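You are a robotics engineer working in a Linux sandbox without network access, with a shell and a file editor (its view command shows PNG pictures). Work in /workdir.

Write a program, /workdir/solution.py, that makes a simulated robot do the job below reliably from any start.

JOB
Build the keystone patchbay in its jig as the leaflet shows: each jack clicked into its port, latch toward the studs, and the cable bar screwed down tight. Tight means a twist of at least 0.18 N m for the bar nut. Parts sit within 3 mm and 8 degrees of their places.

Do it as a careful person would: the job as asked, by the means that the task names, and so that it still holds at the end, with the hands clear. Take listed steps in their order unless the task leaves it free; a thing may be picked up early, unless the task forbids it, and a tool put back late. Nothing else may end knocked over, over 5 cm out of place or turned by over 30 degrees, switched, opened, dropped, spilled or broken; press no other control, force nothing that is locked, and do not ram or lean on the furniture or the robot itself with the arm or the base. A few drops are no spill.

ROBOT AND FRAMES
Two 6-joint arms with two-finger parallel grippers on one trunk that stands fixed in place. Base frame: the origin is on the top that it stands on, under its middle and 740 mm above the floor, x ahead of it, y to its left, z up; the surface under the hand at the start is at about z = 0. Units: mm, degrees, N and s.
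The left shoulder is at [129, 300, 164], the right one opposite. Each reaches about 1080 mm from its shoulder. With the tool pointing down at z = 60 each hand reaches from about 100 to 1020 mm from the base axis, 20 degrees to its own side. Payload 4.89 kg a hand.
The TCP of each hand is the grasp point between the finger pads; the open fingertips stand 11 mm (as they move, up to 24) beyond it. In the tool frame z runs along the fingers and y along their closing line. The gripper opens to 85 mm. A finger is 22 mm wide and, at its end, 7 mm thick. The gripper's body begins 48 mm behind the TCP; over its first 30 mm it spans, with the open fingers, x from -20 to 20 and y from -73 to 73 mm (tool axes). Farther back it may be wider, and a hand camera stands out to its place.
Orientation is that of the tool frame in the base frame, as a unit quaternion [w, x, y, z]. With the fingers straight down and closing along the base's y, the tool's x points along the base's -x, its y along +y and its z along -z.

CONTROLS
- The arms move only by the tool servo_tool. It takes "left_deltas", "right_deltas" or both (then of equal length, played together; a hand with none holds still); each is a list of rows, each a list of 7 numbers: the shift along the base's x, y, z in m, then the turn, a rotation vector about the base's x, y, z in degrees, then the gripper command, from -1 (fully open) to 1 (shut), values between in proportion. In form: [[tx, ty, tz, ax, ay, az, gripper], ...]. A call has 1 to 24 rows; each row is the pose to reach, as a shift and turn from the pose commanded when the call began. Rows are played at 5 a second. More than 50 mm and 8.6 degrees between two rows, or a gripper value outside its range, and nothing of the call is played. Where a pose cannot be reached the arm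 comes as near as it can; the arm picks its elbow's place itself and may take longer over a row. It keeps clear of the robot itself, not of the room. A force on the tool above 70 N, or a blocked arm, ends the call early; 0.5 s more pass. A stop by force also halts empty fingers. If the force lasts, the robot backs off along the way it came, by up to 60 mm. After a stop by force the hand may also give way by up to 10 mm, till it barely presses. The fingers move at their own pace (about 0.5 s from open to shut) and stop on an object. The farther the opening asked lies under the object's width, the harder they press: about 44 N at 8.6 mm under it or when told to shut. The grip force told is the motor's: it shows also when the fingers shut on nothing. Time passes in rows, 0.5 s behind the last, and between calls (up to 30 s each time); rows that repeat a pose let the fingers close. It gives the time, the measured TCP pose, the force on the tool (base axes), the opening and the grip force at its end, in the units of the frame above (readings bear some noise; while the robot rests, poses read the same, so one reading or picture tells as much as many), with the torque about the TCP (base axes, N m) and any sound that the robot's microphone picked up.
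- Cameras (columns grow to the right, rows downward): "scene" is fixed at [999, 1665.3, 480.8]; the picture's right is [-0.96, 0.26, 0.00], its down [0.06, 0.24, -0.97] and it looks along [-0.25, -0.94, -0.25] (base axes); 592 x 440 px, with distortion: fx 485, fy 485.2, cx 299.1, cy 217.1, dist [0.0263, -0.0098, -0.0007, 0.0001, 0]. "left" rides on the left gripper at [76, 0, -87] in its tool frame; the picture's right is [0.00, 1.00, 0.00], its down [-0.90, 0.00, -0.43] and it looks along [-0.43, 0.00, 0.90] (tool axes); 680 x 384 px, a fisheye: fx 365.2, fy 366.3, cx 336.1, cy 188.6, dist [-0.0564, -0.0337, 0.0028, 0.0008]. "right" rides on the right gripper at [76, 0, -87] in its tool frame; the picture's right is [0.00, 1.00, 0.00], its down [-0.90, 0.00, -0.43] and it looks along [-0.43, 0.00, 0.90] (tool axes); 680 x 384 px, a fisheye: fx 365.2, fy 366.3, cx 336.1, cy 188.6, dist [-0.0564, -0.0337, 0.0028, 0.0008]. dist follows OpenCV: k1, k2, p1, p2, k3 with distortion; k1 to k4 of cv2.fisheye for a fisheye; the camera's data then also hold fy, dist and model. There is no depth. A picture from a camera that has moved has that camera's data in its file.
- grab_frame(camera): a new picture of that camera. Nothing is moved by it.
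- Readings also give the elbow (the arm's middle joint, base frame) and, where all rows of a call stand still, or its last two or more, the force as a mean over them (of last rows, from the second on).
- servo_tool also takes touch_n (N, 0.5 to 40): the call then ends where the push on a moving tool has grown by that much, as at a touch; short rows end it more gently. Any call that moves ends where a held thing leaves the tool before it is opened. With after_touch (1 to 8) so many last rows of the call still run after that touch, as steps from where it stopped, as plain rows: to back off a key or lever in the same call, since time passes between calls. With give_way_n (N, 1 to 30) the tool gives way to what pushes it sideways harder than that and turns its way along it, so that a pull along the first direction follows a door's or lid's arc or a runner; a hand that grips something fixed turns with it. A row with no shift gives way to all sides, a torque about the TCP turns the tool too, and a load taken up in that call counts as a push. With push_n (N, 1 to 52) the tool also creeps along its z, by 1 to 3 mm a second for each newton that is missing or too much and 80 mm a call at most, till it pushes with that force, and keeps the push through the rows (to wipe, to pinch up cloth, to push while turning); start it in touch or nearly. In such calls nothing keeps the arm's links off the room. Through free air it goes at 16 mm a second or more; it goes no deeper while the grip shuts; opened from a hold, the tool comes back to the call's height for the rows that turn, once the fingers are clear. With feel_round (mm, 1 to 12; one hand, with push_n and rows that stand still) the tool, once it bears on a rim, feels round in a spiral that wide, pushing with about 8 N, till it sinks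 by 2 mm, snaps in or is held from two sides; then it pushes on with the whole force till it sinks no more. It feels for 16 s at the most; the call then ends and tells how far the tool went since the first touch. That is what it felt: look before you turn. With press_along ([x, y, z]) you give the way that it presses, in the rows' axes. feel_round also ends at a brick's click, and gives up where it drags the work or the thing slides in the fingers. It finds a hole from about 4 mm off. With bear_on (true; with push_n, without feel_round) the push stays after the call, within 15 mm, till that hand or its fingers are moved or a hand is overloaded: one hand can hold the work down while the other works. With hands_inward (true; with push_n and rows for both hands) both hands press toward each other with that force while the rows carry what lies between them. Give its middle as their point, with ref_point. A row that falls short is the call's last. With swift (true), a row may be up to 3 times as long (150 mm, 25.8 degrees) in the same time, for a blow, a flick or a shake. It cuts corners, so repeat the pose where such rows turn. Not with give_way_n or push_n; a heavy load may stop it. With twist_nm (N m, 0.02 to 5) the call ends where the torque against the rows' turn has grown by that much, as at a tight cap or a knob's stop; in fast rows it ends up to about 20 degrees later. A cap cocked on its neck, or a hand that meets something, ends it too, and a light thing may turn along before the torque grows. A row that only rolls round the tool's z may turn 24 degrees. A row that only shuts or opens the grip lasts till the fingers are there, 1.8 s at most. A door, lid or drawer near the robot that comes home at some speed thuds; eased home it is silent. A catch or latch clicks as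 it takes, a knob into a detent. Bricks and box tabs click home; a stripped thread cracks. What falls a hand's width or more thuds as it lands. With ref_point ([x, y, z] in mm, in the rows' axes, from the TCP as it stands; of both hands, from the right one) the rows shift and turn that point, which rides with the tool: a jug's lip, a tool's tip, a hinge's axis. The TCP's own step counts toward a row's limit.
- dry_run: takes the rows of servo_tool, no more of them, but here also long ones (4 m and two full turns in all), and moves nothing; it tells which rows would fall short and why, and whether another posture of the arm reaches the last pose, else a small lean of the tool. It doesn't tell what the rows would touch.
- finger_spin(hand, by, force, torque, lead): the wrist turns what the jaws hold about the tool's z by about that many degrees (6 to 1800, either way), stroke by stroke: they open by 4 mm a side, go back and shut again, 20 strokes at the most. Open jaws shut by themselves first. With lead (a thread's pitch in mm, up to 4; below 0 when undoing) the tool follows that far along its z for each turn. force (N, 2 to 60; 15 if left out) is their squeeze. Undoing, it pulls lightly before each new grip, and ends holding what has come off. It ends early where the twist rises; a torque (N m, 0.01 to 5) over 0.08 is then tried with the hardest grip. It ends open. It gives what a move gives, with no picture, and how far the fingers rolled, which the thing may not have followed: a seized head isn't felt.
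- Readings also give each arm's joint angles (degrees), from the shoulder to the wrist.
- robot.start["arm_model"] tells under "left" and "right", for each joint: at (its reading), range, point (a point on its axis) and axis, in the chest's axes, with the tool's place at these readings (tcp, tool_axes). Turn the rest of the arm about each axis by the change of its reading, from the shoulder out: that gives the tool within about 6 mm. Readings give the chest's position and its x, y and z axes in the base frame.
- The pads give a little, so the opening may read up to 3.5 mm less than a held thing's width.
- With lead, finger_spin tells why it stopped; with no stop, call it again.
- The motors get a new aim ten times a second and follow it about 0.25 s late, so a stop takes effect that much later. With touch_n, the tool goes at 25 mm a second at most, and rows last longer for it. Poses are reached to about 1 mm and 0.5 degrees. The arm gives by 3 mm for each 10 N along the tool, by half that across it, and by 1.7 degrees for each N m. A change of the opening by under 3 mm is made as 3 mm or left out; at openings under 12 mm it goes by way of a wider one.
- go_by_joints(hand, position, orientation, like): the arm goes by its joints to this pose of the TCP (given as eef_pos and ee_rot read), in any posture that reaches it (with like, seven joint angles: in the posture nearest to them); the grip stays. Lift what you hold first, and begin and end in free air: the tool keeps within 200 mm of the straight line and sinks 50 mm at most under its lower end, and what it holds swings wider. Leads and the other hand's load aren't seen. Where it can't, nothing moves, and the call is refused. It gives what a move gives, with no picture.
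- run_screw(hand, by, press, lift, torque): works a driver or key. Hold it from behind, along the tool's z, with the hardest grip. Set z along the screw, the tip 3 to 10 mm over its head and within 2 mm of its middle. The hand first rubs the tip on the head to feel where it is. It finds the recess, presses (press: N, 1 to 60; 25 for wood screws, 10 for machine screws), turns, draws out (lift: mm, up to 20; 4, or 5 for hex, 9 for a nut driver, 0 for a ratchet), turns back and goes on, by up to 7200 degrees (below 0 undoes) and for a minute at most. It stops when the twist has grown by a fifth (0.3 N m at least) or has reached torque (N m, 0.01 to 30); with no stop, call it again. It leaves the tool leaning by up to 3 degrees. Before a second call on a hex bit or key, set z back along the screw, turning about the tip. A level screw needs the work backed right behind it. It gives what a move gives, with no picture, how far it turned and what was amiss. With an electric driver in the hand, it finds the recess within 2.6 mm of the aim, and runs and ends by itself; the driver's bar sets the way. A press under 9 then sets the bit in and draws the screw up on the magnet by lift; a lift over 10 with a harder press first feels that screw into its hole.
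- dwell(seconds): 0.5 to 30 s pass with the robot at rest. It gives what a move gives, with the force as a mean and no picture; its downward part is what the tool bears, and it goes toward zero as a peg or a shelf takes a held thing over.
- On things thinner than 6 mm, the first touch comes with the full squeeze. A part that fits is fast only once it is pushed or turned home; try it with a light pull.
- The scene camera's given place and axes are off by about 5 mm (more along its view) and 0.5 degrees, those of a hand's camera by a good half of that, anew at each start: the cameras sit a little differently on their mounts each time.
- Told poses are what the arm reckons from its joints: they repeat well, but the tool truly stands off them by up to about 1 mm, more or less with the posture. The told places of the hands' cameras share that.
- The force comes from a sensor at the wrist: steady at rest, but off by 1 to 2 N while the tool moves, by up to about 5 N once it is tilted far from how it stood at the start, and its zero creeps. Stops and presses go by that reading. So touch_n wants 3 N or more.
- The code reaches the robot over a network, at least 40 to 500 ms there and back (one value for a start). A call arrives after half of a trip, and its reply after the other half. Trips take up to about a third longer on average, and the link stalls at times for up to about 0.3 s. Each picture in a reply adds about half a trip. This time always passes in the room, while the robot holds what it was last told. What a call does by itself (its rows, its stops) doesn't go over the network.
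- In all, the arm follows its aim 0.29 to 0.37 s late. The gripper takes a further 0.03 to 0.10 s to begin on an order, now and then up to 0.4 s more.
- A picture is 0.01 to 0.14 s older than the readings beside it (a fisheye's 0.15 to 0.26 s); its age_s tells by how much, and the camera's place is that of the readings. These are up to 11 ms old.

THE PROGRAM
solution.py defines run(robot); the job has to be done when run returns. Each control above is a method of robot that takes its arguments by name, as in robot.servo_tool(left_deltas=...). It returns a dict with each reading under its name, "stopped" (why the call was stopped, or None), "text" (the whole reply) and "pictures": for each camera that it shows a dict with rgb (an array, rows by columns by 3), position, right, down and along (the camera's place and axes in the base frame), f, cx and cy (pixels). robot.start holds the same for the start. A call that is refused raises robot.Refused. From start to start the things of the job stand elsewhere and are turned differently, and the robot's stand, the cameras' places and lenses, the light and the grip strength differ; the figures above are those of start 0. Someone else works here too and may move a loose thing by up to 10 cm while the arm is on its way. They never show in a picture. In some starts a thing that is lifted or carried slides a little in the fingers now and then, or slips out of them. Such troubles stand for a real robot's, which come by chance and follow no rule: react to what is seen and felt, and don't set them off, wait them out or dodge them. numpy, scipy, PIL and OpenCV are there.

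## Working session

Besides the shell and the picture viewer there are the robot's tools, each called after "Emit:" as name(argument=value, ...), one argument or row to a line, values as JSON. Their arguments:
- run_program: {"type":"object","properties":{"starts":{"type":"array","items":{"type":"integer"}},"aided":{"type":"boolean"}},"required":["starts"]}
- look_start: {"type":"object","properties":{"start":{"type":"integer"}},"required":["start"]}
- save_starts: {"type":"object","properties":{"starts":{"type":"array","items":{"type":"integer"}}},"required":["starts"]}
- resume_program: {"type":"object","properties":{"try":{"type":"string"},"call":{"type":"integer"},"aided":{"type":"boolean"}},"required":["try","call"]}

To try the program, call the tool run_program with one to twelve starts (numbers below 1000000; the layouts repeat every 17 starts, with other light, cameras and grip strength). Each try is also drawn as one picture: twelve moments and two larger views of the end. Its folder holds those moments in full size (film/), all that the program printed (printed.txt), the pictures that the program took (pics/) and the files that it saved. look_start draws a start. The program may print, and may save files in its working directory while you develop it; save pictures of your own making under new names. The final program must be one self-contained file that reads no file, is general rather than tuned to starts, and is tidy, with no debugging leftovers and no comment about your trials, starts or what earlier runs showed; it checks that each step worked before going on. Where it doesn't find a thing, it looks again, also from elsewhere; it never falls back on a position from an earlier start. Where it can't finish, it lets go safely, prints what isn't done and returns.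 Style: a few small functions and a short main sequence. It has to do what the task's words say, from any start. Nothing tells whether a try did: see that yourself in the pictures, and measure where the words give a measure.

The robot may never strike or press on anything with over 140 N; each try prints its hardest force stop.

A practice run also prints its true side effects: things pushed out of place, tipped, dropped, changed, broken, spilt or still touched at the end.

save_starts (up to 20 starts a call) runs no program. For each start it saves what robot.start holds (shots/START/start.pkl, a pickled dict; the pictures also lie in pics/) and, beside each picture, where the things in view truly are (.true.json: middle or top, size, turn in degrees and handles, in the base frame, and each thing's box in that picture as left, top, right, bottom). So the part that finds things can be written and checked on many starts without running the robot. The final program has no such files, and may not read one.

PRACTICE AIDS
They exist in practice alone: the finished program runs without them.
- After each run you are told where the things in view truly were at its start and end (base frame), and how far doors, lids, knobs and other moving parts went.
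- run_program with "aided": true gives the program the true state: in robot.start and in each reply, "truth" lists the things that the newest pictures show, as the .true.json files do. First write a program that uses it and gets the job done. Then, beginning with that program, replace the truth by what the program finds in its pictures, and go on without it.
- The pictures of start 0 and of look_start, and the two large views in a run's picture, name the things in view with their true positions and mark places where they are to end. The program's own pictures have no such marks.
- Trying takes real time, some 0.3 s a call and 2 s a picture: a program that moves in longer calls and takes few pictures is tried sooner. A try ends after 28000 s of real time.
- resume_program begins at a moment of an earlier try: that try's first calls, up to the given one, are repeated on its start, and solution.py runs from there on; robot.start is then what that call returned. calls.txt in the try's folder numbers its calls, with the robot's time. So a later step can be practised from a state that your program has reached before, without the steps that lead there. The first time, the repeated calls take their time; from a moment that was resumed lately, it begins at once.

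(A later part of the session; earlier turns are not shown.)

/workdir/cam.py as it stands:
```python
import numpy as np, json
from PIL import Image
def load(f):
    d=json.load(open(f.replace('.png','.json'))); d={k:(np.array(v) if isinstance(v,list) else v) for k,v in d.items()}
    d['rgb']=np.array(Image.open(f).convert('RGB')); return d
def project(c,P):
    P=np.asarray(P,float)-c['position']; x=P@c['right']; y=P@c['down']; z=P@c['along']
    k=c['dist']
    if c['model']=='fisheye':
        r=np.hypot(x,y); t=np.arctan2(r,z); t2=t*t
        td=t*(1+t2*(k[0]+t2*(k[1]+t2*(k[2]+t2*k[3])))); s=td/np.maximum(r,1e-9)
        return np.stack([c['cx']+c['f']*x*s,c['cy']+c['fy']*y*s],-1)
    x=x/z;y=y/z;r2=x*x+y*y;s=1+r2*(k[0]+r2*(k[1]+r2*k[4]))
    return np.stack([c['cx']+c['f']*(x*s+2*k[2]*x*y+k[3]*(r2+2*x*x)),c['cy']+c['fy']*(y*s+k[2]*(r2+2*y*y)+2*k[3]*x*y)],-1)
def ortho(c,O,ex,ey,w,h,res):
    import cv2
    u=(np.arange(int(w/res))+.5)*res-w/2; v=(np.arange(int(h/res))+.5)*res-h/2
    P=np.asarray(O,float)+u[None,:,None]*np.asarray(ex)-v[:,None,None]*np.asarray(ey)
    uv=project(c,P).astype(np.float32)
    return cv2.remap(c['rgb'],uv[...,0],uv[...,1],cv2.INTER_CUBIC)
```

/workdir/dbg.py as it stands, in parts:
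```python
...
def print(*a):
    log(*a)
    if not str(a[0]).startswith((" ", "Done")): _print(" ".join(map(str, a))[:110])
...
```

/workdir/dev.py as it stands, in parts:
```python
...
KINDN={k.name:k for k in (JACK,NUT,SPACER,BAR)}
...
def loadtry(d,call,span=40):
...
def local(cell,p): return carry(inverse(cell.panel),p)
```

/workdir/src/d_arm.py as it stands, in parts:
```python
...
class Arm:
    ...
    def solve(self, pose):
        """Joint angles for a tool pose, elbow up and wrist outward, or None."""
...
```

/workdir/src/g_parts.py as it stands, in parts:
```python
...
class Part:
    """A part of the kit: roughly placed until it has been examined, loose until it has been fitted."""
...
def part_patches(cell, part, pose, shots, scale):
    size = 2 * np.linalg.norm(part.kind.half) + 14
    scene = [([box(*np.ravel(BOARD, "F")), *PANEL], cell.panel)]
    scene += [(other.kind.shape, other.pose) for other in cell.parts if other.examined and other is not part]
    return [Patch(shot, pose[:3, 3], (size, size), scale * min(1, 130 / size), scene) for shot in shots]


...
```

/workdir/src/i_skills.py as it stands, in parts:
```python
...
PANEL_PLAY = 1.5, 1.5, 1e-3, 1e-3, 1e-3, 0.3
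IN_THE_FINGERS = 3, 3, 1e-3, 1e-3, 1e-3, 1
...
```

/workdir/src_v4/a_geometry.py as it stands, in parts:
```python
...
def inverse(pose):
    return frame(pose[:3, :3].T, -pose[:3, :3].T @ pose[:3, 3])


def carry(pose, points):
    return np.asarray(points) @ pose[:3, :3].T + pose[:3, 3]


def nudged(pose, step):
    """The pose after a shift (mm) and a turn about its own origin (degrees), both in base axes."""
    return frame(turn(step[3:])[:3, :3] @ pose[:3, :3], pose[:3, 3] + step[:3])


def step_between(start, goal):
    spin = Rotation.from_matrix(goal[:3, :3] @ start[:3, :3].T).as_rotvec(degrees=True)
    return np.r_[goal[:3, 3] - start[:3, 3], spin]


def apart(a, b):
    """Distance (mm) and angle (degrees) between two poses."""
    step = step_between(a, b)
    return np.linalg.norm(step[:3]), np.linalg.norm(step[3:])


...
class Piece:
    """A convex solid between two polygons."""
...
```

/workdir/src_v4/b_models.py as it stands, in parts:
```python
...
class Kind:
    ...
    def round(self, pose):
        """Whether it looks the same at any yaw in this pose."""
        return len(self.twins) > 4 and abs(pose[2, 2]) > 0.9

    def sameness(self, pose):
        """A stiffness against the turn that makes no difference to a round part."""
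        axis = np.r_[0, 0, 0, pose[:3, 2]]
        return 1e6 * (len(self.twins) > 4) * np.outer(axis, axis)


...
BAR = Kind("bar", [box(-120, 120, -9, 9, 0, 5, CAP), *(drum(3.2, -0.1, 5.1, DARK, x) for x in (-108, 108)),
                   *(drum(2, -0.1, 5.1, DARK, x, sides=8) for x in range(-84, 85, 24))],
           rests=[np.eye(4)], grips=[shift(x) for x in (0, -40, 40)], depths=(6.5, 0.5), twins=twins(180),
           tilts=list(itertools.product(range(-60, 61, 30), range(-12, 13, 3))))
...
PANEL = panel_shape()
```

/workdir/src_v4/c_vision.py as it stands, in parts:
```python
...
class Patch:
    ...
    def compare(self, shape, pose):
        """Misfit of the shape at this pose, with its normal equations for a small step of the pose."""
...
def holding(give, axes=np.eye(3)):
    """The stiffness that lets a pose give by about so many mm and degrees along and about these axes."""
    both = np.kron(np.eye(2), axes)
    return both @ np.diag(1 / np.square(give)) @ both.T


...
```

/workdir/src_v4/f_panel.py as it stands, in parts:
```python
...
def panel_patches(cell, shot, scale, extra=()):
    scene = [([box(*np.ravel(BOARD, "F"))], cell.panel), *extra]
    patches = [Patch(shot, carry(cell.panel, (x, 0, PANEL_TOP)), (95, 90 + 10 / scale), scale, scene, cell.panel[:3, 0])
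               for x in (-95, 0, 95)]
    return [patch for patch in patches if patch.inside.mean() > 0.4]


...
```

View /workdir/v/bar.png

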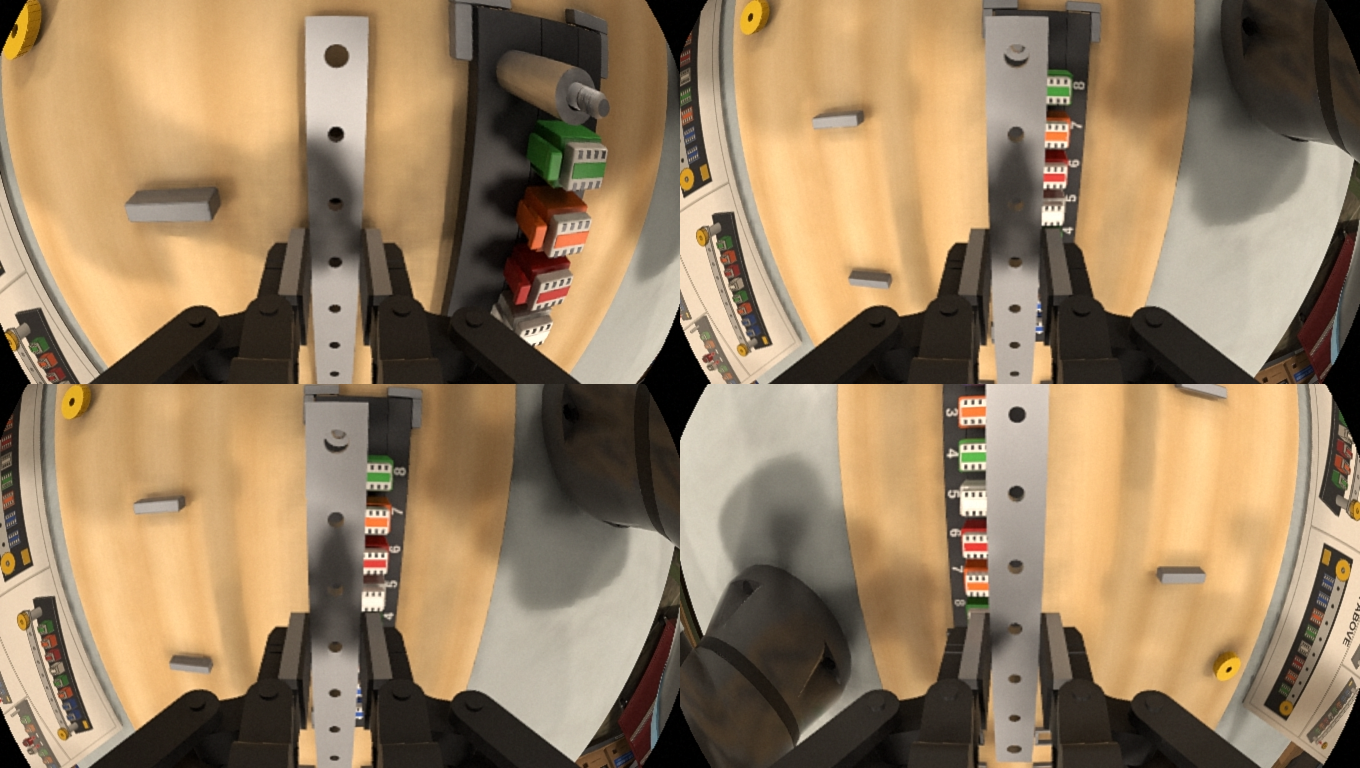

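```bash
cd /workdir && ls runs | tail -60 | tr '\n' ' '; cat > t_line.py <<'E'
from dev import *
import sys
def refine_best(shape, start, patches, stiffness, rounds=12):
    pose, fits = start, []
    for _ in range(rounds):
        misfit, normal, pull = map(sum, zip(*(patch.compare(shape, pose) for patch in patches)))
        away = step_between(start, pose)
        fits.append((misfit + away @ stiffness @ away, pose, misfit))
        step = 1.3 * np.linalg.solve(normal + stiffness, pull - stiffness @ away)
        pose = nudged(pose, step)
        if np.abs(step).max() < 0.06:
            break
    return min(fits, key=lambda f: f[0])[1:]
def moved(shape,pose): return [Piece(*np.split(carry(pose,p.corners),2),p.paint) for p in shape]
def variants(cell,shot,extra):
    out=[]
    scene=[(p.kind.shape,p.pose) for p in cell.parts if p.fitted]+extra
    ps=panel_patches(cell,shot,1.6,scene)
    for f in (refine,refine_best): out.append(f(PANEL,cell.panel,ps,holding(PANEL_PLAY))[0])
    whole=PANEL+[q for p in cell.parts if p.fitted for q in moved(p.kind.shape,inverse(cell.panel)@p.pose)]
    ps=panel_patches(cell,shot,1.6,extra)
    for f in (refine,refine_best): out.append(f(whole,cell.panel,ps,holding(PANEL_PLAY))[0])
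    return out
res=[]
for d in sorted(glob.glob('runs/04[34]_*'))[int(sys.argv[1])::2]:
    shots,marks=pickle.load(open(d+'/data.pkl','rb'))
    for v in shots:
        if not v['part'] or v['gap']<5: continue
        held=v['pose']@inverse(v['grasp'])
        if held[2,3]<75: continue
        cell,S=loadtry(d,v['call'],0); s=S[v['call']]
        kind=KINDN[v['part'][0]]
        cand=[p for p in cell.parts if p.kind is kind and p.colour==v['part'][1] and not p.fitted]
        part=Part(kind,v['part'][1],held)
        if kind is BAR: cell.parts=[p for p in cell.parts if p.kind is not BAR]
        slides=[]
        for f in (refine,refine_best):
            pose=held
            for scale in (1,2.4):
                pose,_=f(kind.shape,pose,part_patches(cell,part,pose,[s],scale),holding(IN_THE_FINGERS,v['pose'][:3,:3])+kind.sameness(pose))
            slides.append(apart(held,pose))
        P=variants(cell,s,[(kind.shape,held)])
        at=lambda Q: (inverse(cell.panel)@Q@inverse(cell.panel)@held)[:2,3]-(inverse(cell.panel)@held)[:2,3]
        T=[t['centre'] for t in v['truth'] or [] if t['name']=='keystone panel']
        tr=local(cell,T[0])[:2] if T else np.full(2,np.nan)
        r=(d,v['call'],v['name'],kind.name,np.array(slides),np.array([at(Q) for Q in P]),tr); res.append(r)
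        print(d[5:],v['call'],v['name'][0],kind.name,np.array(slides).ravel().round(1),'|',*[at(Q).round(1) for Q in P],'T',tr.round(1),flush=True)
pickle.dump(res,open(f'tl{sys.argv[1]}.pkl','wb'))
E
(OMP_NUM_THREADS=1 python3 t_line.py 0 > tl0.txt 2>&1 &) ; OMP_NUM_THREADS=1 timeout 560 python3 t_line.py 1 > tl1.txt 2>&1; cat tl0.txt tl1.txt | cut -c1-170
```

```text
019_start28 019_start29 019_start30 019_start31 020_start17 020_start18 020_start19 021_start17 022_start19 023_start17 024_start17 025_start20 025_start21 025_start22 025_start23 026_start22 027_start20 027_start21 027_start22 027_start23 028_start20 029_start20 030_start21 030_start24 030_start25 030_start27 031_start24 032_start24 033_start26 033_start34 033_start35 033_start36 033_start41 033_start44 033_start45 033_start46 034_start26 035_start26 036_start26 037_start26 038_start26 039_start26 040_start3 041_start3 042_start3 043_start47 043_start48 043_start49 043_start50 043_start54 043_start55 043_start56 043_start57 043_start59 044_start47 044_start49 044_start50 044_start55 044_start56 044_start59 043_start47 133 r jack [0.5 0.  0.4 0. ] | [-0.3  3.1] [-0.3  3.1] [-0.3  3.1] [-0.3  3.1] T [nan nan]
043_start47 199 r jack [0.2 0.4 0.2 0.2] | [-0.5  2.8] [-0.5  2.8] [-0.5  2.8] [-0.5  2.8] T [nan nan]
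043_start47 251 r jack [0.3 0.  0.3 0.1] | [-1.1  2.5] [-1.1  2.4] [-1.1  2.4] [-1.1  2.4] T [nan nan]
043_start47 324 r jack [0.4 0.2 0.3 0. ] | [-0.7  0.2] [-0.6  0.2] [-0.7  0.2] [-0.6  0.2] T [nan nan]
043_start47 370 r jack [0.4 0.5 0.4 0.4] | [-0.9  2.1] [-0.9  2.1] [-0.9  1.9] [-0.9  1.9] T [nan nan]
043_start47 422 r jack [0.3 0.  0.3 0.1] | [-0.4  0.4] [-0.3  0.3] [0.  0.1] [0.  0.1] T [nan nan]
043_start47 476 r jack [0.1 0.4 0.1 0.3] | [-1.   1.4] [-1.   1.4] [-0.7  1.1] [-0.7  1. ] T [nan nan]
043_start47 529 r jack [1.1 0.9 1.1 0.8] | [-2.3  1.4] [-1.7  1.3] [-1.   1.1] [-1.   1.1] T [nan nan]
043_start47 558 l spacer [0.6 0.  0.5 0. ] | [-0.9  0.4] [-0.9  0.3] [-1.2  3.3] [-1.2  2.7] T [nan nan]
043_start47 608 r spacer [0.6 0.  0.6 0. ] | [-0.1 -0.3] [-0.  -0.3] [ 0.3 -0.4] [ 0.3 -0.5] T [nan nan]
043_start47 687 l bar [0.5 0.1 0.4 0.1] | [-0.6  2.9] [-0.6  2.8] [-1.   2.6] [-0.9  2.5] T [nan nan]
043_start47 718 r nut [0.3 0.  0.3 0. ] | [-1.5  3.1] [-1.4  3. ] [-1.   2.8] [-1.   2.7] T [nan nan]
043_start47 796 r nut [0.5 0.  0.5 0. ] | [-1.4 -1.3] [-1.4 -1.2] [-0.8 -1.2] [-0.8 -1.1] T [nan nan]
043_start49 111 l jack [0.2 0.3 0.1 0. ] | [0.3 0.8] [0.3 0.7] [0.3 0.8] [0.3 0.7] T [nan nan]
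043_start49 156 l jack [0.6 0.4 0.6 0.4] | [0.2 0.4] [0.2 0.3] [0.2 0.4] [0.2 0.3] T [nan nan]
043_start49 204 r jack [0.4 0.4 0.4 0.4] | [0.2 0.7] [0.2 0.6] [0.1 0.6] [0.1 0.6] T [nan nan]
043_start49 256 r jack [0.1 0.3 0.1 0.3] | [0.2 0. ] [0.2 0. ] [ 0.4 -0.1] [ 0.3 -0. ] T [nan nan]
043_start49 321 r jack [0.3 0.  0.2 0.1] | [ 0.1 -0. ] [ 0.1 -0. ] [ 0.2 -0.2] [ 0.1 -0.2] T [nan nan]
043_start49 386 r jack [0.4 0.7 0.4 0.7] | [-0.  -0.2] [-0.  -0.1] [-0.  -0.3] [-0.  -0.2] T [nan nan]
043_start49 461 r jack [0.6 0.3 0.6 0.3] | [ 0.1 -0.1] [ 0.  -0.1] [ 0.1 -0.3] [ 0.1 -0.3] T [nan nan]
043_start49 514 r jack [0.3 0.9 0.3 0.9] | [ 0.5 -0.2] [ 0.4 -0.2] [ 0.3 -0.4] [ 0.3 -0.3] T [nan nan]
043_start49 542 l spacer [0.3 0.  0.3 0. ] | [0.7 0.9] [0.6 0.8] [0.8 0.7] [0.8 0.7] T [nan nan]
043_start49 593 r spacer [0.2 0.  0.2 0. ] | [-0.  -0.1] [-0.  -0.1] [ 0.1 -0.2] [ 0.1 -0.2] T [nan nan]
043_start49 620 r bar [0.1 0.1 0.2 0.1] | [1.8 0.7] [0.8 0.6] [0.1 0.2] [0.1 0.1] T [nan nan]
043_start49 651 l nut [1.  0.  0.9 0. ] | [0.8 1.5] [0.8 1.4] [0.5 1.8] [0.5 1.8] T [nan nan]
043_start49 756 r nut [0.2 0.  0.2 0. ] | [0.8 0.5] [0.4 0.2] [0.8 0.2] [0.8 0.2] T [nan nan]
043_start54 108 l jack [0.7 0.7 0.7 0.7] | [ 0.8 -1. ] [ 0.8 -1. ] [ 0.8 -1. ] [ 0.8 -1. ] T [nan nan]
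043_start54 173 l jack [0.3 0.2 0.2 0.4] | [ 0.6 -0.7] [ 0.6 -0.7] [ 0.6 -0.7] [ 0.6 -0.7] T [nan nan]
043_start54 342 l jack [0.4 1.4 0.4 1. ] | [ 0.6 -0.4] [ 0.5 -0.4] [ 0.5 -0.5] [ 0.5 -0.5] T [nan nan]
043_start54 392 r jack [0.7 0.1 0.7 0.2] | [-0.2  0.6] [-0.2  0.5] [-0.1  0.4] [-0.1  0.4] T [nan nan]
043_start54 458 r jack [0.1 0.5 0.1 0.5] | [-0.5  0.5] [-0.4  0.4] [-0.  0.] [-0.  0.] T [nan nan]
043_start54 510 r jack [0.1 0.5 0.1 0.4] | [-0.   0.7] [-0.   0.6] [0.1 0.4] [0.1 0.4] T [nan nan]
043_start54 557 r jack [0.6 0.  0.5 0.1] | [-0.2  0.6] [-0.2  0.5] [-0.1  0.1] [-0.1  0. ] T [nan nan]
043_start54 611 r jack [0.8 0.5 0.8 0.4] | [0.7 0.8] [0.6 0.7] [0.3 0.2] [0.3 0.2] T [nan nan]
043_start54 639 l spacer [0.1 0.  0.  0. ] | [ 0.9 -0.5] [ 0.8 -0.5] [ 0.8 -0.6] [ 0.7 -0.6] T [nan nan]
043_start54 690 r spacer [0.4 0.  0.4 0. ] | [0.1 1.1] [0. 1.] [0.  0.5] [0.  0.4] T [nan nan]
043_start54 716 r bar [0.2 0.2 0.2 0.1] | [-2.7  0.7] [-0.8  0.7] [-0.3  0.3] [-0.2  0.2] T [nan nan]
043_start54 746 l nut [0.2 0.  0.2 0. ] | [ 0.7 -0.9] [ 0.7 -0.9] [ 0.5 -0.5] [ 0.5 -0.5] T [nan nan]
043_start54 825 l nut [0.7 0.  0.6 0. ] | [ 0.5 -1.1] [ 0.4 -0.9] [ 0.4 -0.5] [ 0.4 -0.4] T [nan nan]
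043_start56 134 r jack [0.6 0.5 0.5 0.3] | [-0.5  1.9] [-0.5  1.9] [-0.5  1.9] [-0.5  1.9] T [nan nan]
043_start56 206 r jack [0.1 0.4 0.1 0.2] | [-1.   1.8] [-0.9  1.7] [-1.   1.8] [-1.   1.7] T [nan nan]
043_start56 258 r jack [0.9 0.4 0.9 0.4] | [-1.2  1.7] [-1.2  1.6] [-1.2  1.6] [-1.2  1.6] T [nan nan]
043_start56 323 r jack [0.4 0.6 0.4 0.6] | [-0.6  0.8] [-0.6  0.8] [-0.4  0.6] [-0.4  0.6] T [nan nan]
043_start56 379 r jack [0.2 0.6 0.3 0.5] | [-1.1  1.7] [-1.1  1.7] [-1.   1.6] [-0.9  1.5] T [nan nan]
043_start56 431 r jack [0.4 0.8 0.3 0.2] | [-1.   0.1] [-0.9  0.1] [-1.1  0. ] [-1.1  0. ] T [nan nan]
043_start56 484 r jack [0.4 0.1 0.4 0.1] | [-1.4  0.7] [-1.4  0.7] [-1.   0.4] [-0.9  0.4] T [nan nan]
043_start56 536 r jack [1.1 5.8 1.1 4.2] | [-1.3  1.2] [-1.1  1.2] [-1.3  1. ] [-1.3  0.9] T [nan nan]
043_start56 561 r jack [0.2 0.3 0.2 0.1] | [-1.5  1.2] [-1.4  1.2] [-1.2  0.9] [-1.1  0.9] T [nan nan]
043_start56 590 l spacer [0.2 0.  0.2 0. ] | [-0.9  2.8] [-0.9  2.8] [-0.8  2.7] [-0.8  2.6] T [nan nan]
043_start56 640 r spacer [0.4 0.  0.4 0. ] | [-0.7 -0.2] [-0.4 -0.1] [-0.5 -0.1] [-0.5 -0.1] T [nan nan]
043_start56 665 r bar [0.4 0.3 0.2 0.3] | [-2.7  1.4] [-2.5  1.4] [-0.8  1. ] [-0.7  0.8] T [nan nan]
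043_start56 695 r nut [0.5 0.  0.5 0. ] | [-1.5  3. ] [-1.4  2.8] [-1.9  2.7] [-1.7  2.7] T [nan nan]
043_start56 795 r nut [0.2 0.  0.2 0. ] | [-1.5 -0.5] [-1.3 -0.5] [-1.  -0.6] [-0.9 -0.6] T [nan nan]
043_start59 129 l jack [0.7 1.6 0.7 1.6] | [ 0.4 -0.2] [ 0.4 -0.2] [ 0.4 -0.2] [ 0.4 -0.2] T [nan nan]
043_start59 221 l jack [0.2 0.7 0.2 0.7] | [-0.   0.3] [-0.   0.3] [-0.   0.3] [-0.   0.3] T [nan nan]
043_start59 272 r jack [0.7 0.2 0.7 0.3] | [-0.1  0.7] [-0.1  0.7] [-0.1  0.7] [-0.1  0.6] T [nan nan]
043_start59 316 r jack [0.3 0.1 0.2 0.1] | [-0.6  0.5] [-0.6  0.5] [-0.6  0.5] [-0.6  0.5] T [nan nan]
043_start59 360 r jack [0.1 0.2 0.2 0.2] | [-0.9  0.4] [-0.6  0.3] [-0.5 -0.1] [-0.5 -0. ] T [nan nan]
043_start59 414 r jack [0.5 0.6 0.5 0.5] | [0.1 0.8] [0.1 0.8] [0.  0.5] [0.  0.4] T [nan nan]
043_start59 468 r jack [0.4 0.6 0.4 0.6] | [-0.5  0.7] [-0.5  0.7] [-0.3  0.1] [-0.3  0.1] T [nan nan]
043_start59 542 r jack [0.2 1.  0.2 0.6] | [-0.8  0.5] [-0.7  0.4] [-0.7 -0. ] [-0.7  0. ] T [nan nan]
043_start59 570 l spacer [0.1 0.  0.1 0. ] | [-0.4  0.7] [-0.4  0.7] [-0.3  0.5] [-0.2  0.4] T [nan nan]
043_start59 602 r spacer [0.1 0.  0.1 0. ] | [0.4 0.5] [0.3 0.4] [0.5 0.3] [0.5 0.3] T [nan nan]
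043_start59 627 r bar [0.3 0.  0.3 0. ] | [ 0.9 -0.3] [0. 0.] [ 0.2 -0.5] [ 0.2 -0.4] T [nan nan]
043_start59 677 l nut [0.4 0.  0.4 0. ] | [ 0.1 -0.2] [ 0.1 -0.2] [ 0.2 -0.4] [ 0.2 -0.3] T [nan nan]
043_start59 759 r nut [0.2 0.  0.2 0. ] | [ 0.6 -0.4] [ 0.5 -0.3] [ 0.5 -0.3] [ 0.4 -0.3] T [nan nan]
044_start49 178 l jack [0.6 0.1 0.6 0.1] | [0.8 1. ] [0.8 1. ] [0.8 1. ] [0.8 1. ] T [-0.2  0.3]
044_start49 288 l jack [0.4 0.4 0.4 0.5] | [0.5 0.8] [0.5 0.7] [0.5 0.7] [0.5 0.7] T [-0.2  0.3]
044_start49 387 r jack [0.3 0.1 0.3 0.1] | [0.3 0.2] [0.2 0.1] [0.3 0.2] [0.2 0.1] T [-0.2  0.3]
044_start49 440 r jack [0.2 0.1 0.2 0.2] | [-0.  -0.1] [-0.  -0.1] [ 0.1 -0.2] [ 0.1 -0.2] T [-0.2  0.3]
044_start49 586 r jack [0.6 0.4 0.6 0.3] | [-0.   0.3] [-0.   0.2] [0.  0.3] [0.  0.2] T [-0.2  0.3]
044_start49 699 r jack [0.2 0.5 0.2 0.4] | [-0.2 -0.4] [-0.1 -0.2] [-0.  -0.5] [-0.  -0.4] T [-0.2  0.3]
044_start49 774 r jack [0.2 0.4 0.2 0.3] | [-0.6 -0. ] [-0.4 -0. ] [-0.4 -0.3] [-0.4 -0.2] T [-0.2  0.3]
044_start49 904 r jack [0.3 0.8 0.3 0.8] | [-0.7  0.1] [-0.6  0.1] [-0.7 -0.2] [-0.7 -0.1] T [-0.2  0.3]
044_start49 933 l spacer [0.4 0.  0.4 0. ] | [-0.4  1.2] [-0.3  1.1] [-0.2  1.1] [-0.2  1. ] T [-1.6  0.3]
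044_start49 1046 r spacer [0.3 0.  0.  0. ] | [-0.3 -0.4] [-0.2 -0.3] [-0.2 -0.4] [-0.1 -0.4] T [-0.9  1. ]
044_start49 1131 r bar [4.5 0.  0.6 0. ] | [-1.  0.] [-0.7  0. ] [-0.7 -0.1] [-0.7 -0.1] T [-0.9  1. ]
044_start49 1156 r bar [3.2 0.1 0.4 0. ] | [-0.8 -0.2] [-0.6 -0.2] [-0.5 -0.2] [-0.5 -0.2] T [-0.9  1. ]
044_start49 1181 r bar [2.4 0.1 0.6 0. ] | [-0.9  0.4] [-0.7  0.3] [-0.5  0.1] [-0.4  0.1] T [-0.9  1. ]
044_start49 1207 r bar [0.3 0.  0.2 0. ] | [-3.5  0.5] [-1.3  0.5] [-0.8  0. ] [-0.7  0. ] T [-0.9  1. ]
044_start49 1334 l nut [0.2 0.  0.2 0. ] | [-0.1  1.6] [-0.1  1.5] [-0.2  1.6] [-0.2  1.6] T [-0.9  1. ]
044_start55 141 l jack [0.3 0.2 0.3 0.1] | [-0.7  1. ] [-0.7  0.9] [-0.7  1. ] [-0.7  0.9] T [0.1 0.1]
044_start55 243 r jack [0.5 0.3 0.5 0.1] | [0. 0.] [-0.  0.] [-0.1  0. ] [-0.1  0. ] T [0.1 0.1]
044_start55 308 r jack [0.4 0.3 0.4 0.3] | [-0.2  0.4] [-0.2  0.4] [-0.2  0.4] [-0.2  0.4] T [0.1 0.1]
044_start55 411 r jack [0.9 0.  0.9 0. ] | [-0.4  0.7] [-0.4  0.6] [-0.4  0.5] [-0.3  0.5] T [-0.6  0.8]
044_start55 477 r jack [1.  1.  0.9 0.8] | [-0.9  1.1] [-0.8  1.1] [-0.8  1.1] [-0.8  1. ] T [-0.6  0.8]
044_start55 543 r jack [0.5 0.6 0.4 0.5] | [-0.9  0.5] [-0.8  0.5] [-0.8  0.1] [-0.7  0.1] T [-0.6  0.8]
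044_start55 650 r jack [0.3 0.3 0.3 0.4] | [-1.   0.9] [-0.9  0.8] [-0.7  0.4] [-0.6  0.4] T [-0.6  0.8]
043_start48 186 r jack [0.1 0.6 0.1 0.2] | [-0.8  0.1] [-0.8  0.1] [-0.8  0.1] [-0.8  0.1] T [nan nan]
043_start48 233 r jack [0.7 0.4 0.7 0.5] | [-0.9  0.5] [-0.8  0.5] [-0.8  0.5] [-0.8  0.4] T [nan nan]
043_start48 285 r jack [0.3 0.8 0.3 0.8] | [-0.8  0.7] [-0.8  0.6] [-0.8  0.6] [-0.7  0.6] T [nan nan]
043_start48 338 r jack [0.1 0.4 0.1 0.4] | [-0.3  0.3] [-0.3  0.2] [-0.4  0.2] [-0.4  0.2] T [nan nan]
043_start48 390 r jack [0.3 0.2 0.3 0.2] | [-0.9  0.8] [-0.9  0.8] [-0.8  0.7] [-0.8  0.7] T [nan nan]
043_start48 435 r jack [0.1 0.5 0.1 0.4] | [-0.2  0.8] [-0.2  0.7] [-0.   0.3] [-0.   0.2] T [nan nan]
043_start48 487 r jack [0.9 0.2 0.8 0.1] | [-1.   0.7] [-1.   0.7] [-0.9  0.2] [-0.9  0.2] T [nan nan]
043_start48 539 r jack [0.4 0.5 0.4 0.3] | [-1.3  0.3] [-1.1  0.2] [-1.1 -0.2] [-1.1 -0.1] T [nan nan]
043_start48 563 r spacer [0.7 0.  0.6 0. ] | [-1.4  1.1] [-1.4  1.1] [-1.3  0.7] [-1.3  0.7] T [nan nan]
043_start48 588 r spacer [0.2 0.  0.1 0. ] | [-0.6  0.8] [-0.5  0.7] [-0.5  0.4] [-0.4  0.3] T [nan nan]
043_start48 613 r bar [0.8 0.  0.7 0. ] | [-2.6  0.5] [-1.7  0.4] [-0.7 -0.1] [-0.7 -0.1] T [nan nan]
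043_start48 646 l nut [0. 0. 0. 0.] | [-1.6  1.9] [-1.4  1.7] [-1.4  2.4] [-1.4  2.3] T [nan nan]
043_start48 730 r nut [0.3 0.  0.2 0. ] | [0.4 0.4] [0.2 0.2] [0.2 0.3] [0.1 0.1] T [nan nan]
043_start50 108 l jack [0.5 0.8 0.4 0.7] | [0.2 0.8] [0.2 0.7] [0.2 0.8] [0.2 0.7] T [nan nan]
043_start50 152 l jack [0.2 0.  0.2 0. ] | [-0.3  0.7] [-0.3  0.7] [-0.3  0.7] [-0.2  0.6] T [nan nan]
043_start50 202 r jack [0.3 0.4 0.3 0.3] | [-0.6  0.8] [-0.5  0.7] [-0.5  0.8] [-0.5  0.8] T [nan nan]
043_start50 247 r jack [0.4 0.1 0.4 0. ] | [-0.3  0.1] [-0.2  0.1] [-0.3  0. ] [-0.2  0. ] T [nan nan]
043_start50 312 r jack [0.1 0.  0.1 0. ] | [-0.8  0.9] [-0.8  0.9] [-0.7  0.8] [-0.7  0.8] T [nan nan]
043_start50 356 r jack [0.3 0.1 0.3 0.1] | [-0.3  0.7] [-0.3  0.7] [-0.1  0.5] [-0.   0.4] T [nan nan]
043_start50 435 r jack [0.4 0.1 0.4 0.1] | [-0.5  0.4] [-0.4  0.4] [-0.4 -0. ] [-0.3 -0. ] T [nan nan]
043_start50 488 r jack [0.3 0.5 0.2 0.7] | [0.3 0.9] [0.3 0.9] [0.1 0.3] [0.1 0.3] T [nan nan]
043_start50 517 l spacer [0.1 0.  0.1 0. ] | [-0.2  1.5] [-0.2  1.5] [0.1 1.4] [0.1 1.4] T [nan nan]
043_start50 569 r spacer [0.3 0.  0.2 0. ] | [0.1 0.3] [0.  0.3] [0.3 0.1] [0.2 0.1] T [nan nan]
043_start50 597 r bar [0.7 0.1 0.6 0. ] | [-0.3  0.5] [-0.1  0.4] [0.4 0.1] [0.3 0.1] T [nan nan]
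043_start50 629 l nut [0.2 0.  0.2 0. ] | [-0.4  1.9] [-0.3  1.5] [0.1 2. ] [0.1 2. ] T [nan nan]
043_start50 733 r nut [0.8 0.  0.8 0. ] | [-0.2  0.1] [-0.1  0.1] [-0.1 -0.1] [-0.1 -0.1] T [nan nan]
043_start55 112 r jack [0.2 0.2 0.2 0.2] | [-0.3  2. ] [-0.3  2. ] [-0.3  2. ] [-0.3  2. ] T [nan nan]
043_start55 179 r jack [0.4 0.7 0.3 0.3] | [-0.7  2. ] [-0.7  1.9] [-0.7  1.9] [-0.7  1.9] T [nan nan]
043_start55 246 r jack [0.2 0.1 0.2 0.1] | [-0.9  1.5] [-0.9  1.4] [-0.9  1.1] [-0.9  1. ] T [nan nan]
043_start55 291 r jack [0.  0.3 0.  0.3] | [-0.7  0.6] [-0.7  0.6] [-0.6  0.4] [-0.5  0.4] T [nan nan]
043_start55 356 r jack [0.8 1.  0.8 0.9] | [-1.2  1.8] [-1.2  1.7] [-1.2  1.7] [-1.2  1.7] T [nan nan]
043_start55 421 r jack [0.3 0.4 0.2 0.4] | [-0.6  0.3] [-0.5  0.3] [-0.5  0.1] [-0.4  0.1] T [nan nan]
043_start55 475 r jack [0.7 0.3 0.7 0.3] | [-1.5  1.1] [-1.2  1. ] [-1.1  0.6] [-1.1  0.5] T [nan nan]
043_start55 540 r jack [0.3 0.5 0.3 0.6] | [-1.5  1.5] [-1.2  1.4] [-1.5  0.9] [-1.4  0.9] T [nan nan]
043_start55 569 l spacer [0.2 0.  0.1 0. ] | [-1.5  3.6] [-1.6  3.5] [-1.4  3.3] [-1.4  3.2] T [nan nan]
043_start55 599 r spacer [0.3 0.  0.1 0. ] | [-0.8  0.4] [-0.8  0.4] [-0.5  0.3] [-0.5  0.3] T [nan nan]
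043_start55 625 r bar [0.6 0.  0.3 0. ] | [-3.   1.1] [-2.   1.1] [-0.8  0.6] [-0.8  0.6] T [nan nan]
043_start55 652 r nut [0.2 0.  0.2 0. ] | [-1.1  2.7] [-0.9  2.4] [-1.1  2.2] [-1.1  2.2] T [nan nan]
043_start55 730 r nut [0.2 0.  0.1 0. ] | [-0.6 -0.6] [-0.6 -0.5] [-0.3 -0.6] [-0.3 -0.5] T [nan nan]
043_start57 108 l jack [0.5 0.3 0.5 0.3] | [-0.7  0.2] [-0.7  0.2] [-0.7  0.2] [-0.7  0.2] T [nan nan]
043_start57 180 l jack [0.6 0.2 0.6 0.2] | [-0.6  0.7] [-0.5  0.7] [-0.5  0.7] [-0.5  0.6] T [nan nan]
043_start57 249 r jack [0.4 0.4 0.3 0.2] | [-0.5  0.3] [-0.4  0.3] [-0.5  0.3] [-0.5  0.3] T [nan nan]
043_start57 303 r jack [0.6 0.3 0.6 0.3] | [-0.3 -0.2] [-0.3 -0.2] [-0.3 -0.3] [-0.3 -0.3] T [nan nan]
043_start57 368 r jack [0.3 0.6 0.2 0.5] | [-0.4  0.6] [-0.3  0.5] [-0.3  0.5] [-0.2  0.4] T [nan nan]
043_start57 420 r jack [0.1 0.4 0.1 0.5] | [-0.3  0.3] [-0.2  0.3] [-0.3  0.2] [-0.3  0.2] T [nan nan]
043_start57 486 r jack [0.2 0.7 0.2 0.6] | [-0.2  0.1] [-0.2  0.1] [-0.1 -0.1] [-0.1 -0.1] T [nan nan]
043_start57 539 r jack [0.4 0.  0.4 0. ] | [-0.9  0. ] [-0.7  0. ] [-0.6 -0.3] [-0.6 -0.2] T [nan nan]
043_start57 567 l spacer [0.1 0.  0.1 0. ] | [-1.5  1.4] [-1.4  1.4] [-1.3  1.2] [-1.3  1.2] T [nan nan]
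043_start57 618 r spacer [0.3 0.  0.3 0. ] | [-0.4  0.6] [-0.4  0.6] [-0.5  0.4] [-0.5  0.3] T [nan nan]
043_start57 646 r bar [0.2 0.  0.2 0. ] | [-1.3  1.1] [-0.5  1. ] [0.1 0.4] [0.1 0.4] T [nan nan]
043_start57 677 l nut [0.2 0.  0.2 0. ] | [0.3 2. ] [0.3 2. ] [0.1 2.2] [0.1 2.2] T [nan nan]
043_start57 759 r nut [0.7 0.  0.6 0. ] | [0.9 1.2] [0.6 0.7] [0.7 0.6] [0.7 0.6] T [nan nan]
044_start47 133 r jack [0.4 0.  0.4 0.2] | [-0.6  1.7] [-0.5  1.6] [-0.6  1.7] [-0.5  1.6] T [-0.4  1.3]
044_start47 277 r jack [0.2 0.2 0.2 0.5] | [-0.6  1.8] [-0.6  1.8] [-0.7  1.6] [-0.7  1.4] T [-1.1  2.1]
044_start47 329 r jack [0.1 0.2 0.1 0.2] | [-1.   0.4] [-0.9  0.4] [-0.9  0.4] [-0.9  0.4] T [-0.4  1.3]
044_start47 416 r jack [0.5 0.6 0.5 0.5] | [-0.7 -0.1] [-0.6 -0.1] [-0.5 -0.2] [-0.5 -0.2] T [-0.4  1.3]
044_start47 502 r jack [0.3 0.3 0.3 0.2] | [-1.2  1.4] [-1.2  1.3] [-1.2  1.2] [-1.2  1.2] T [-1.1  2.1]
044_start47 568 r jack [0.9 0.1 0.8 0.1] | [-0.6 -0.2] [-0.5 -0.2] [-0.3 -0.3] [-0.2 -0.3] T [-1.1  2.1]
044_start47 655 r jack [0.4 0.3 0.4 0.2] | [-0.8  0.1] [-0.7  0.1] [-0.2  0. ] [-0.2  0. ] T [-1.1  2.1]
044_start47 708 r jack [0.8 0.2 0.8 0. ] | [-1.9  0.9] [-1.   0.8] [-1.   0.6] [-0.9  0.6] T [-1.1  2.1]
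044_start47 736 l spacer [0.8 0.  0.7 0. ] | [-1.1  3. ] [-1.2  3. ] [-1.1  2.9] [-1.1  2.9] T [-1.1  2.1]
044_start47 787 r spacer [0.1 0.  0.  0. ] | [-0.2 -0. ] [-0.2  0. ] [ 0.  -0.1] [-0. -0.] T [0.3 2. ]
044_start47 815 r bar [0.4 0.  0.3 0.1] | [-3.4  0.6] [-0.9  0.6] [-0.5  0.3] [-0.4  0.3] T [-1.1  2.1]
044_start47 841 r nut [0.6 0.  0.5 0. ] | [-2.6  1.3] [-1.9  1. ] [-2.5  1.1] [-2.5  1.1] T [-1.1  0.6]
044_start50 109 l jack [0.1 0.6 0.1 0.7] | [-0.2  0.4] [-0.2  0.4] [-0.2  0.4] [-0.2  0.4] T [0.2 0.1]
044_start50 165 l jack [0.4 0.3 0.4 0.3] | [-0.3  0.5] [-0.3  0.5] [-0.3  0.4] [-0.3  0.4] T [0.2 0.1]
044_start50 248 r jack [0.5 0.1 0.5 0. ] | [-0.3  0.5] [-0.3  0.4] [-0.4  0.5] [-0.3  0.4] T [-0.5  0.8]
044_start50 352 r jack [0.2 0.3 0.2 0.4] | [-0.1  0.2] [-0.1  0.2] [-0.1  0.1] [-0.1  0.1] T [-0.5  0.8]
044_start50 419 r jack [0.3 0.4 0.2 0.2] | [-0.4  0.8] [-0.4  0.7] [-0.2  0.7] [-0.2  0.6] T [-0.5  0.8]
044_start50 542 r jack [0.6 0.3 0.6 0.3] | [-0.4  0.5] [-0.4  0.5] [-0.4  0.3] [-0.4  0.3] T [-0.5  0.8]
044_start50 662 r jack [0.4 0.1 0.3 0.5] | [-0.1  0.6] [-0.1  0.6] [-0.1  0.1] [-0.1  0.1] T [-0.5  0.8]
044_start50 803 r jack [0.3 0.  0.2 0. ] | [-0.6  0.7] [-0.4  0.5] [-0.2  0.1] [-0.2  0.1] T [-0.5  0.8]
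044_start50 839 l spacer [0.2 0.  0.2 0. ] | [-0.3  1.3] [-0.3  1.2] [-0.3  1.3] [-0.3  1.3] T [-0.5  0.8]
044_start50 957 r spacer [0.1 0.  0.  0. ] | [-0.6  0.1] [-0.5  0.1] [-0.2 -0.1] [-0.2 -0.1] T [-0.5  0.8]
044_start56 281 r jack [0.4 0.5 0.4 0.3] | [-0.3  2.1] [-0.3  2.1] [-0.3  2.1] [-0.3  2.1] T [0.  0.5]
044_start56 367 r jack [0.3 0.7 0.3 0.6] | [-0.2  1.6] [-0.2  1.6] [-0.2  1.5] [-0.2  1.4] T [0.  0.5]
044_start56 419 r jack [0.4 0.  0.4 0.1] | [0.  1.8] [0.  1.7] [-0.1  1.8] [-0.1  1.7] T [0.8 1.2]
044_start56 483 r jack [0.6 0.4 0.6 0.5] | [-0.4  0.5] [-0.3  0.4] [-0.2  0.3] [-0.2  0.3] T [-0.7  1.2]
044_start56 587 r jack [0.1 0.5 0.1 0.3] | [-0.4  1.6] [-0.4  1.5] [-0.3  1.5] [-0.3  1.4] T [-0.7  1.2]
044_start56 684 r jack [0.2 0.4 0.2 0.4] | [-0.6  0.3] [-0.5  0.3] [-0.3  0.2] [-0.2  0.2] T [-0.7  1.2]
044_start56 819 r jack [0.2 0.8 0.2 0.8] | [-0.5  1. ] [-0.5  0.9] [-0.4  0.6] [-0.3  0.6] T [-0.7  1.2]
044_start56 1064 r jack [0.1 0.8 0.1 0.8] | [-0.9  1.3] [-0.9  1.3] [-0.8  0.9] [-0.8  0.9] T [-0.7  1.2]
044_start56 1099 l spacer [0.1 0.  0.1 0. ] | [-0.9  3.2] [-0.9  3.1] [-0.6  3. ] [-0.6  2.9] T [-0.7  1.2]
044_start56 1180 r spacer [0.1 0.  0.  0. ] | [-0.8 -0.3] [-0.5 -0.3] [-0.5 -0.2] [-0.4 -0.2] T [-0.7  1.2]
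044_start56 1227 r bar [1.2 0.1 0.5 0.2] | [-4.6  2. ] [-2.3  1.8] [-0.8  1.6] [-0.7  1.6] T [-0.7  1.2]
044_start56 1417 l nut [0.1 0.  0.1 0. ] | [-1.4  2.9] [-1.4  2.9] [-1.3  2.5] [-1.3  2.5] T [-0.7  1.2]
044_start56 1553 r nut [0.3 0.  0.3 0. ] | [-0.1 -0.6] [-0.1 -0.4] [-0.1 -0.7] [-0.  -0.6] T [-1.4  0.5]
```

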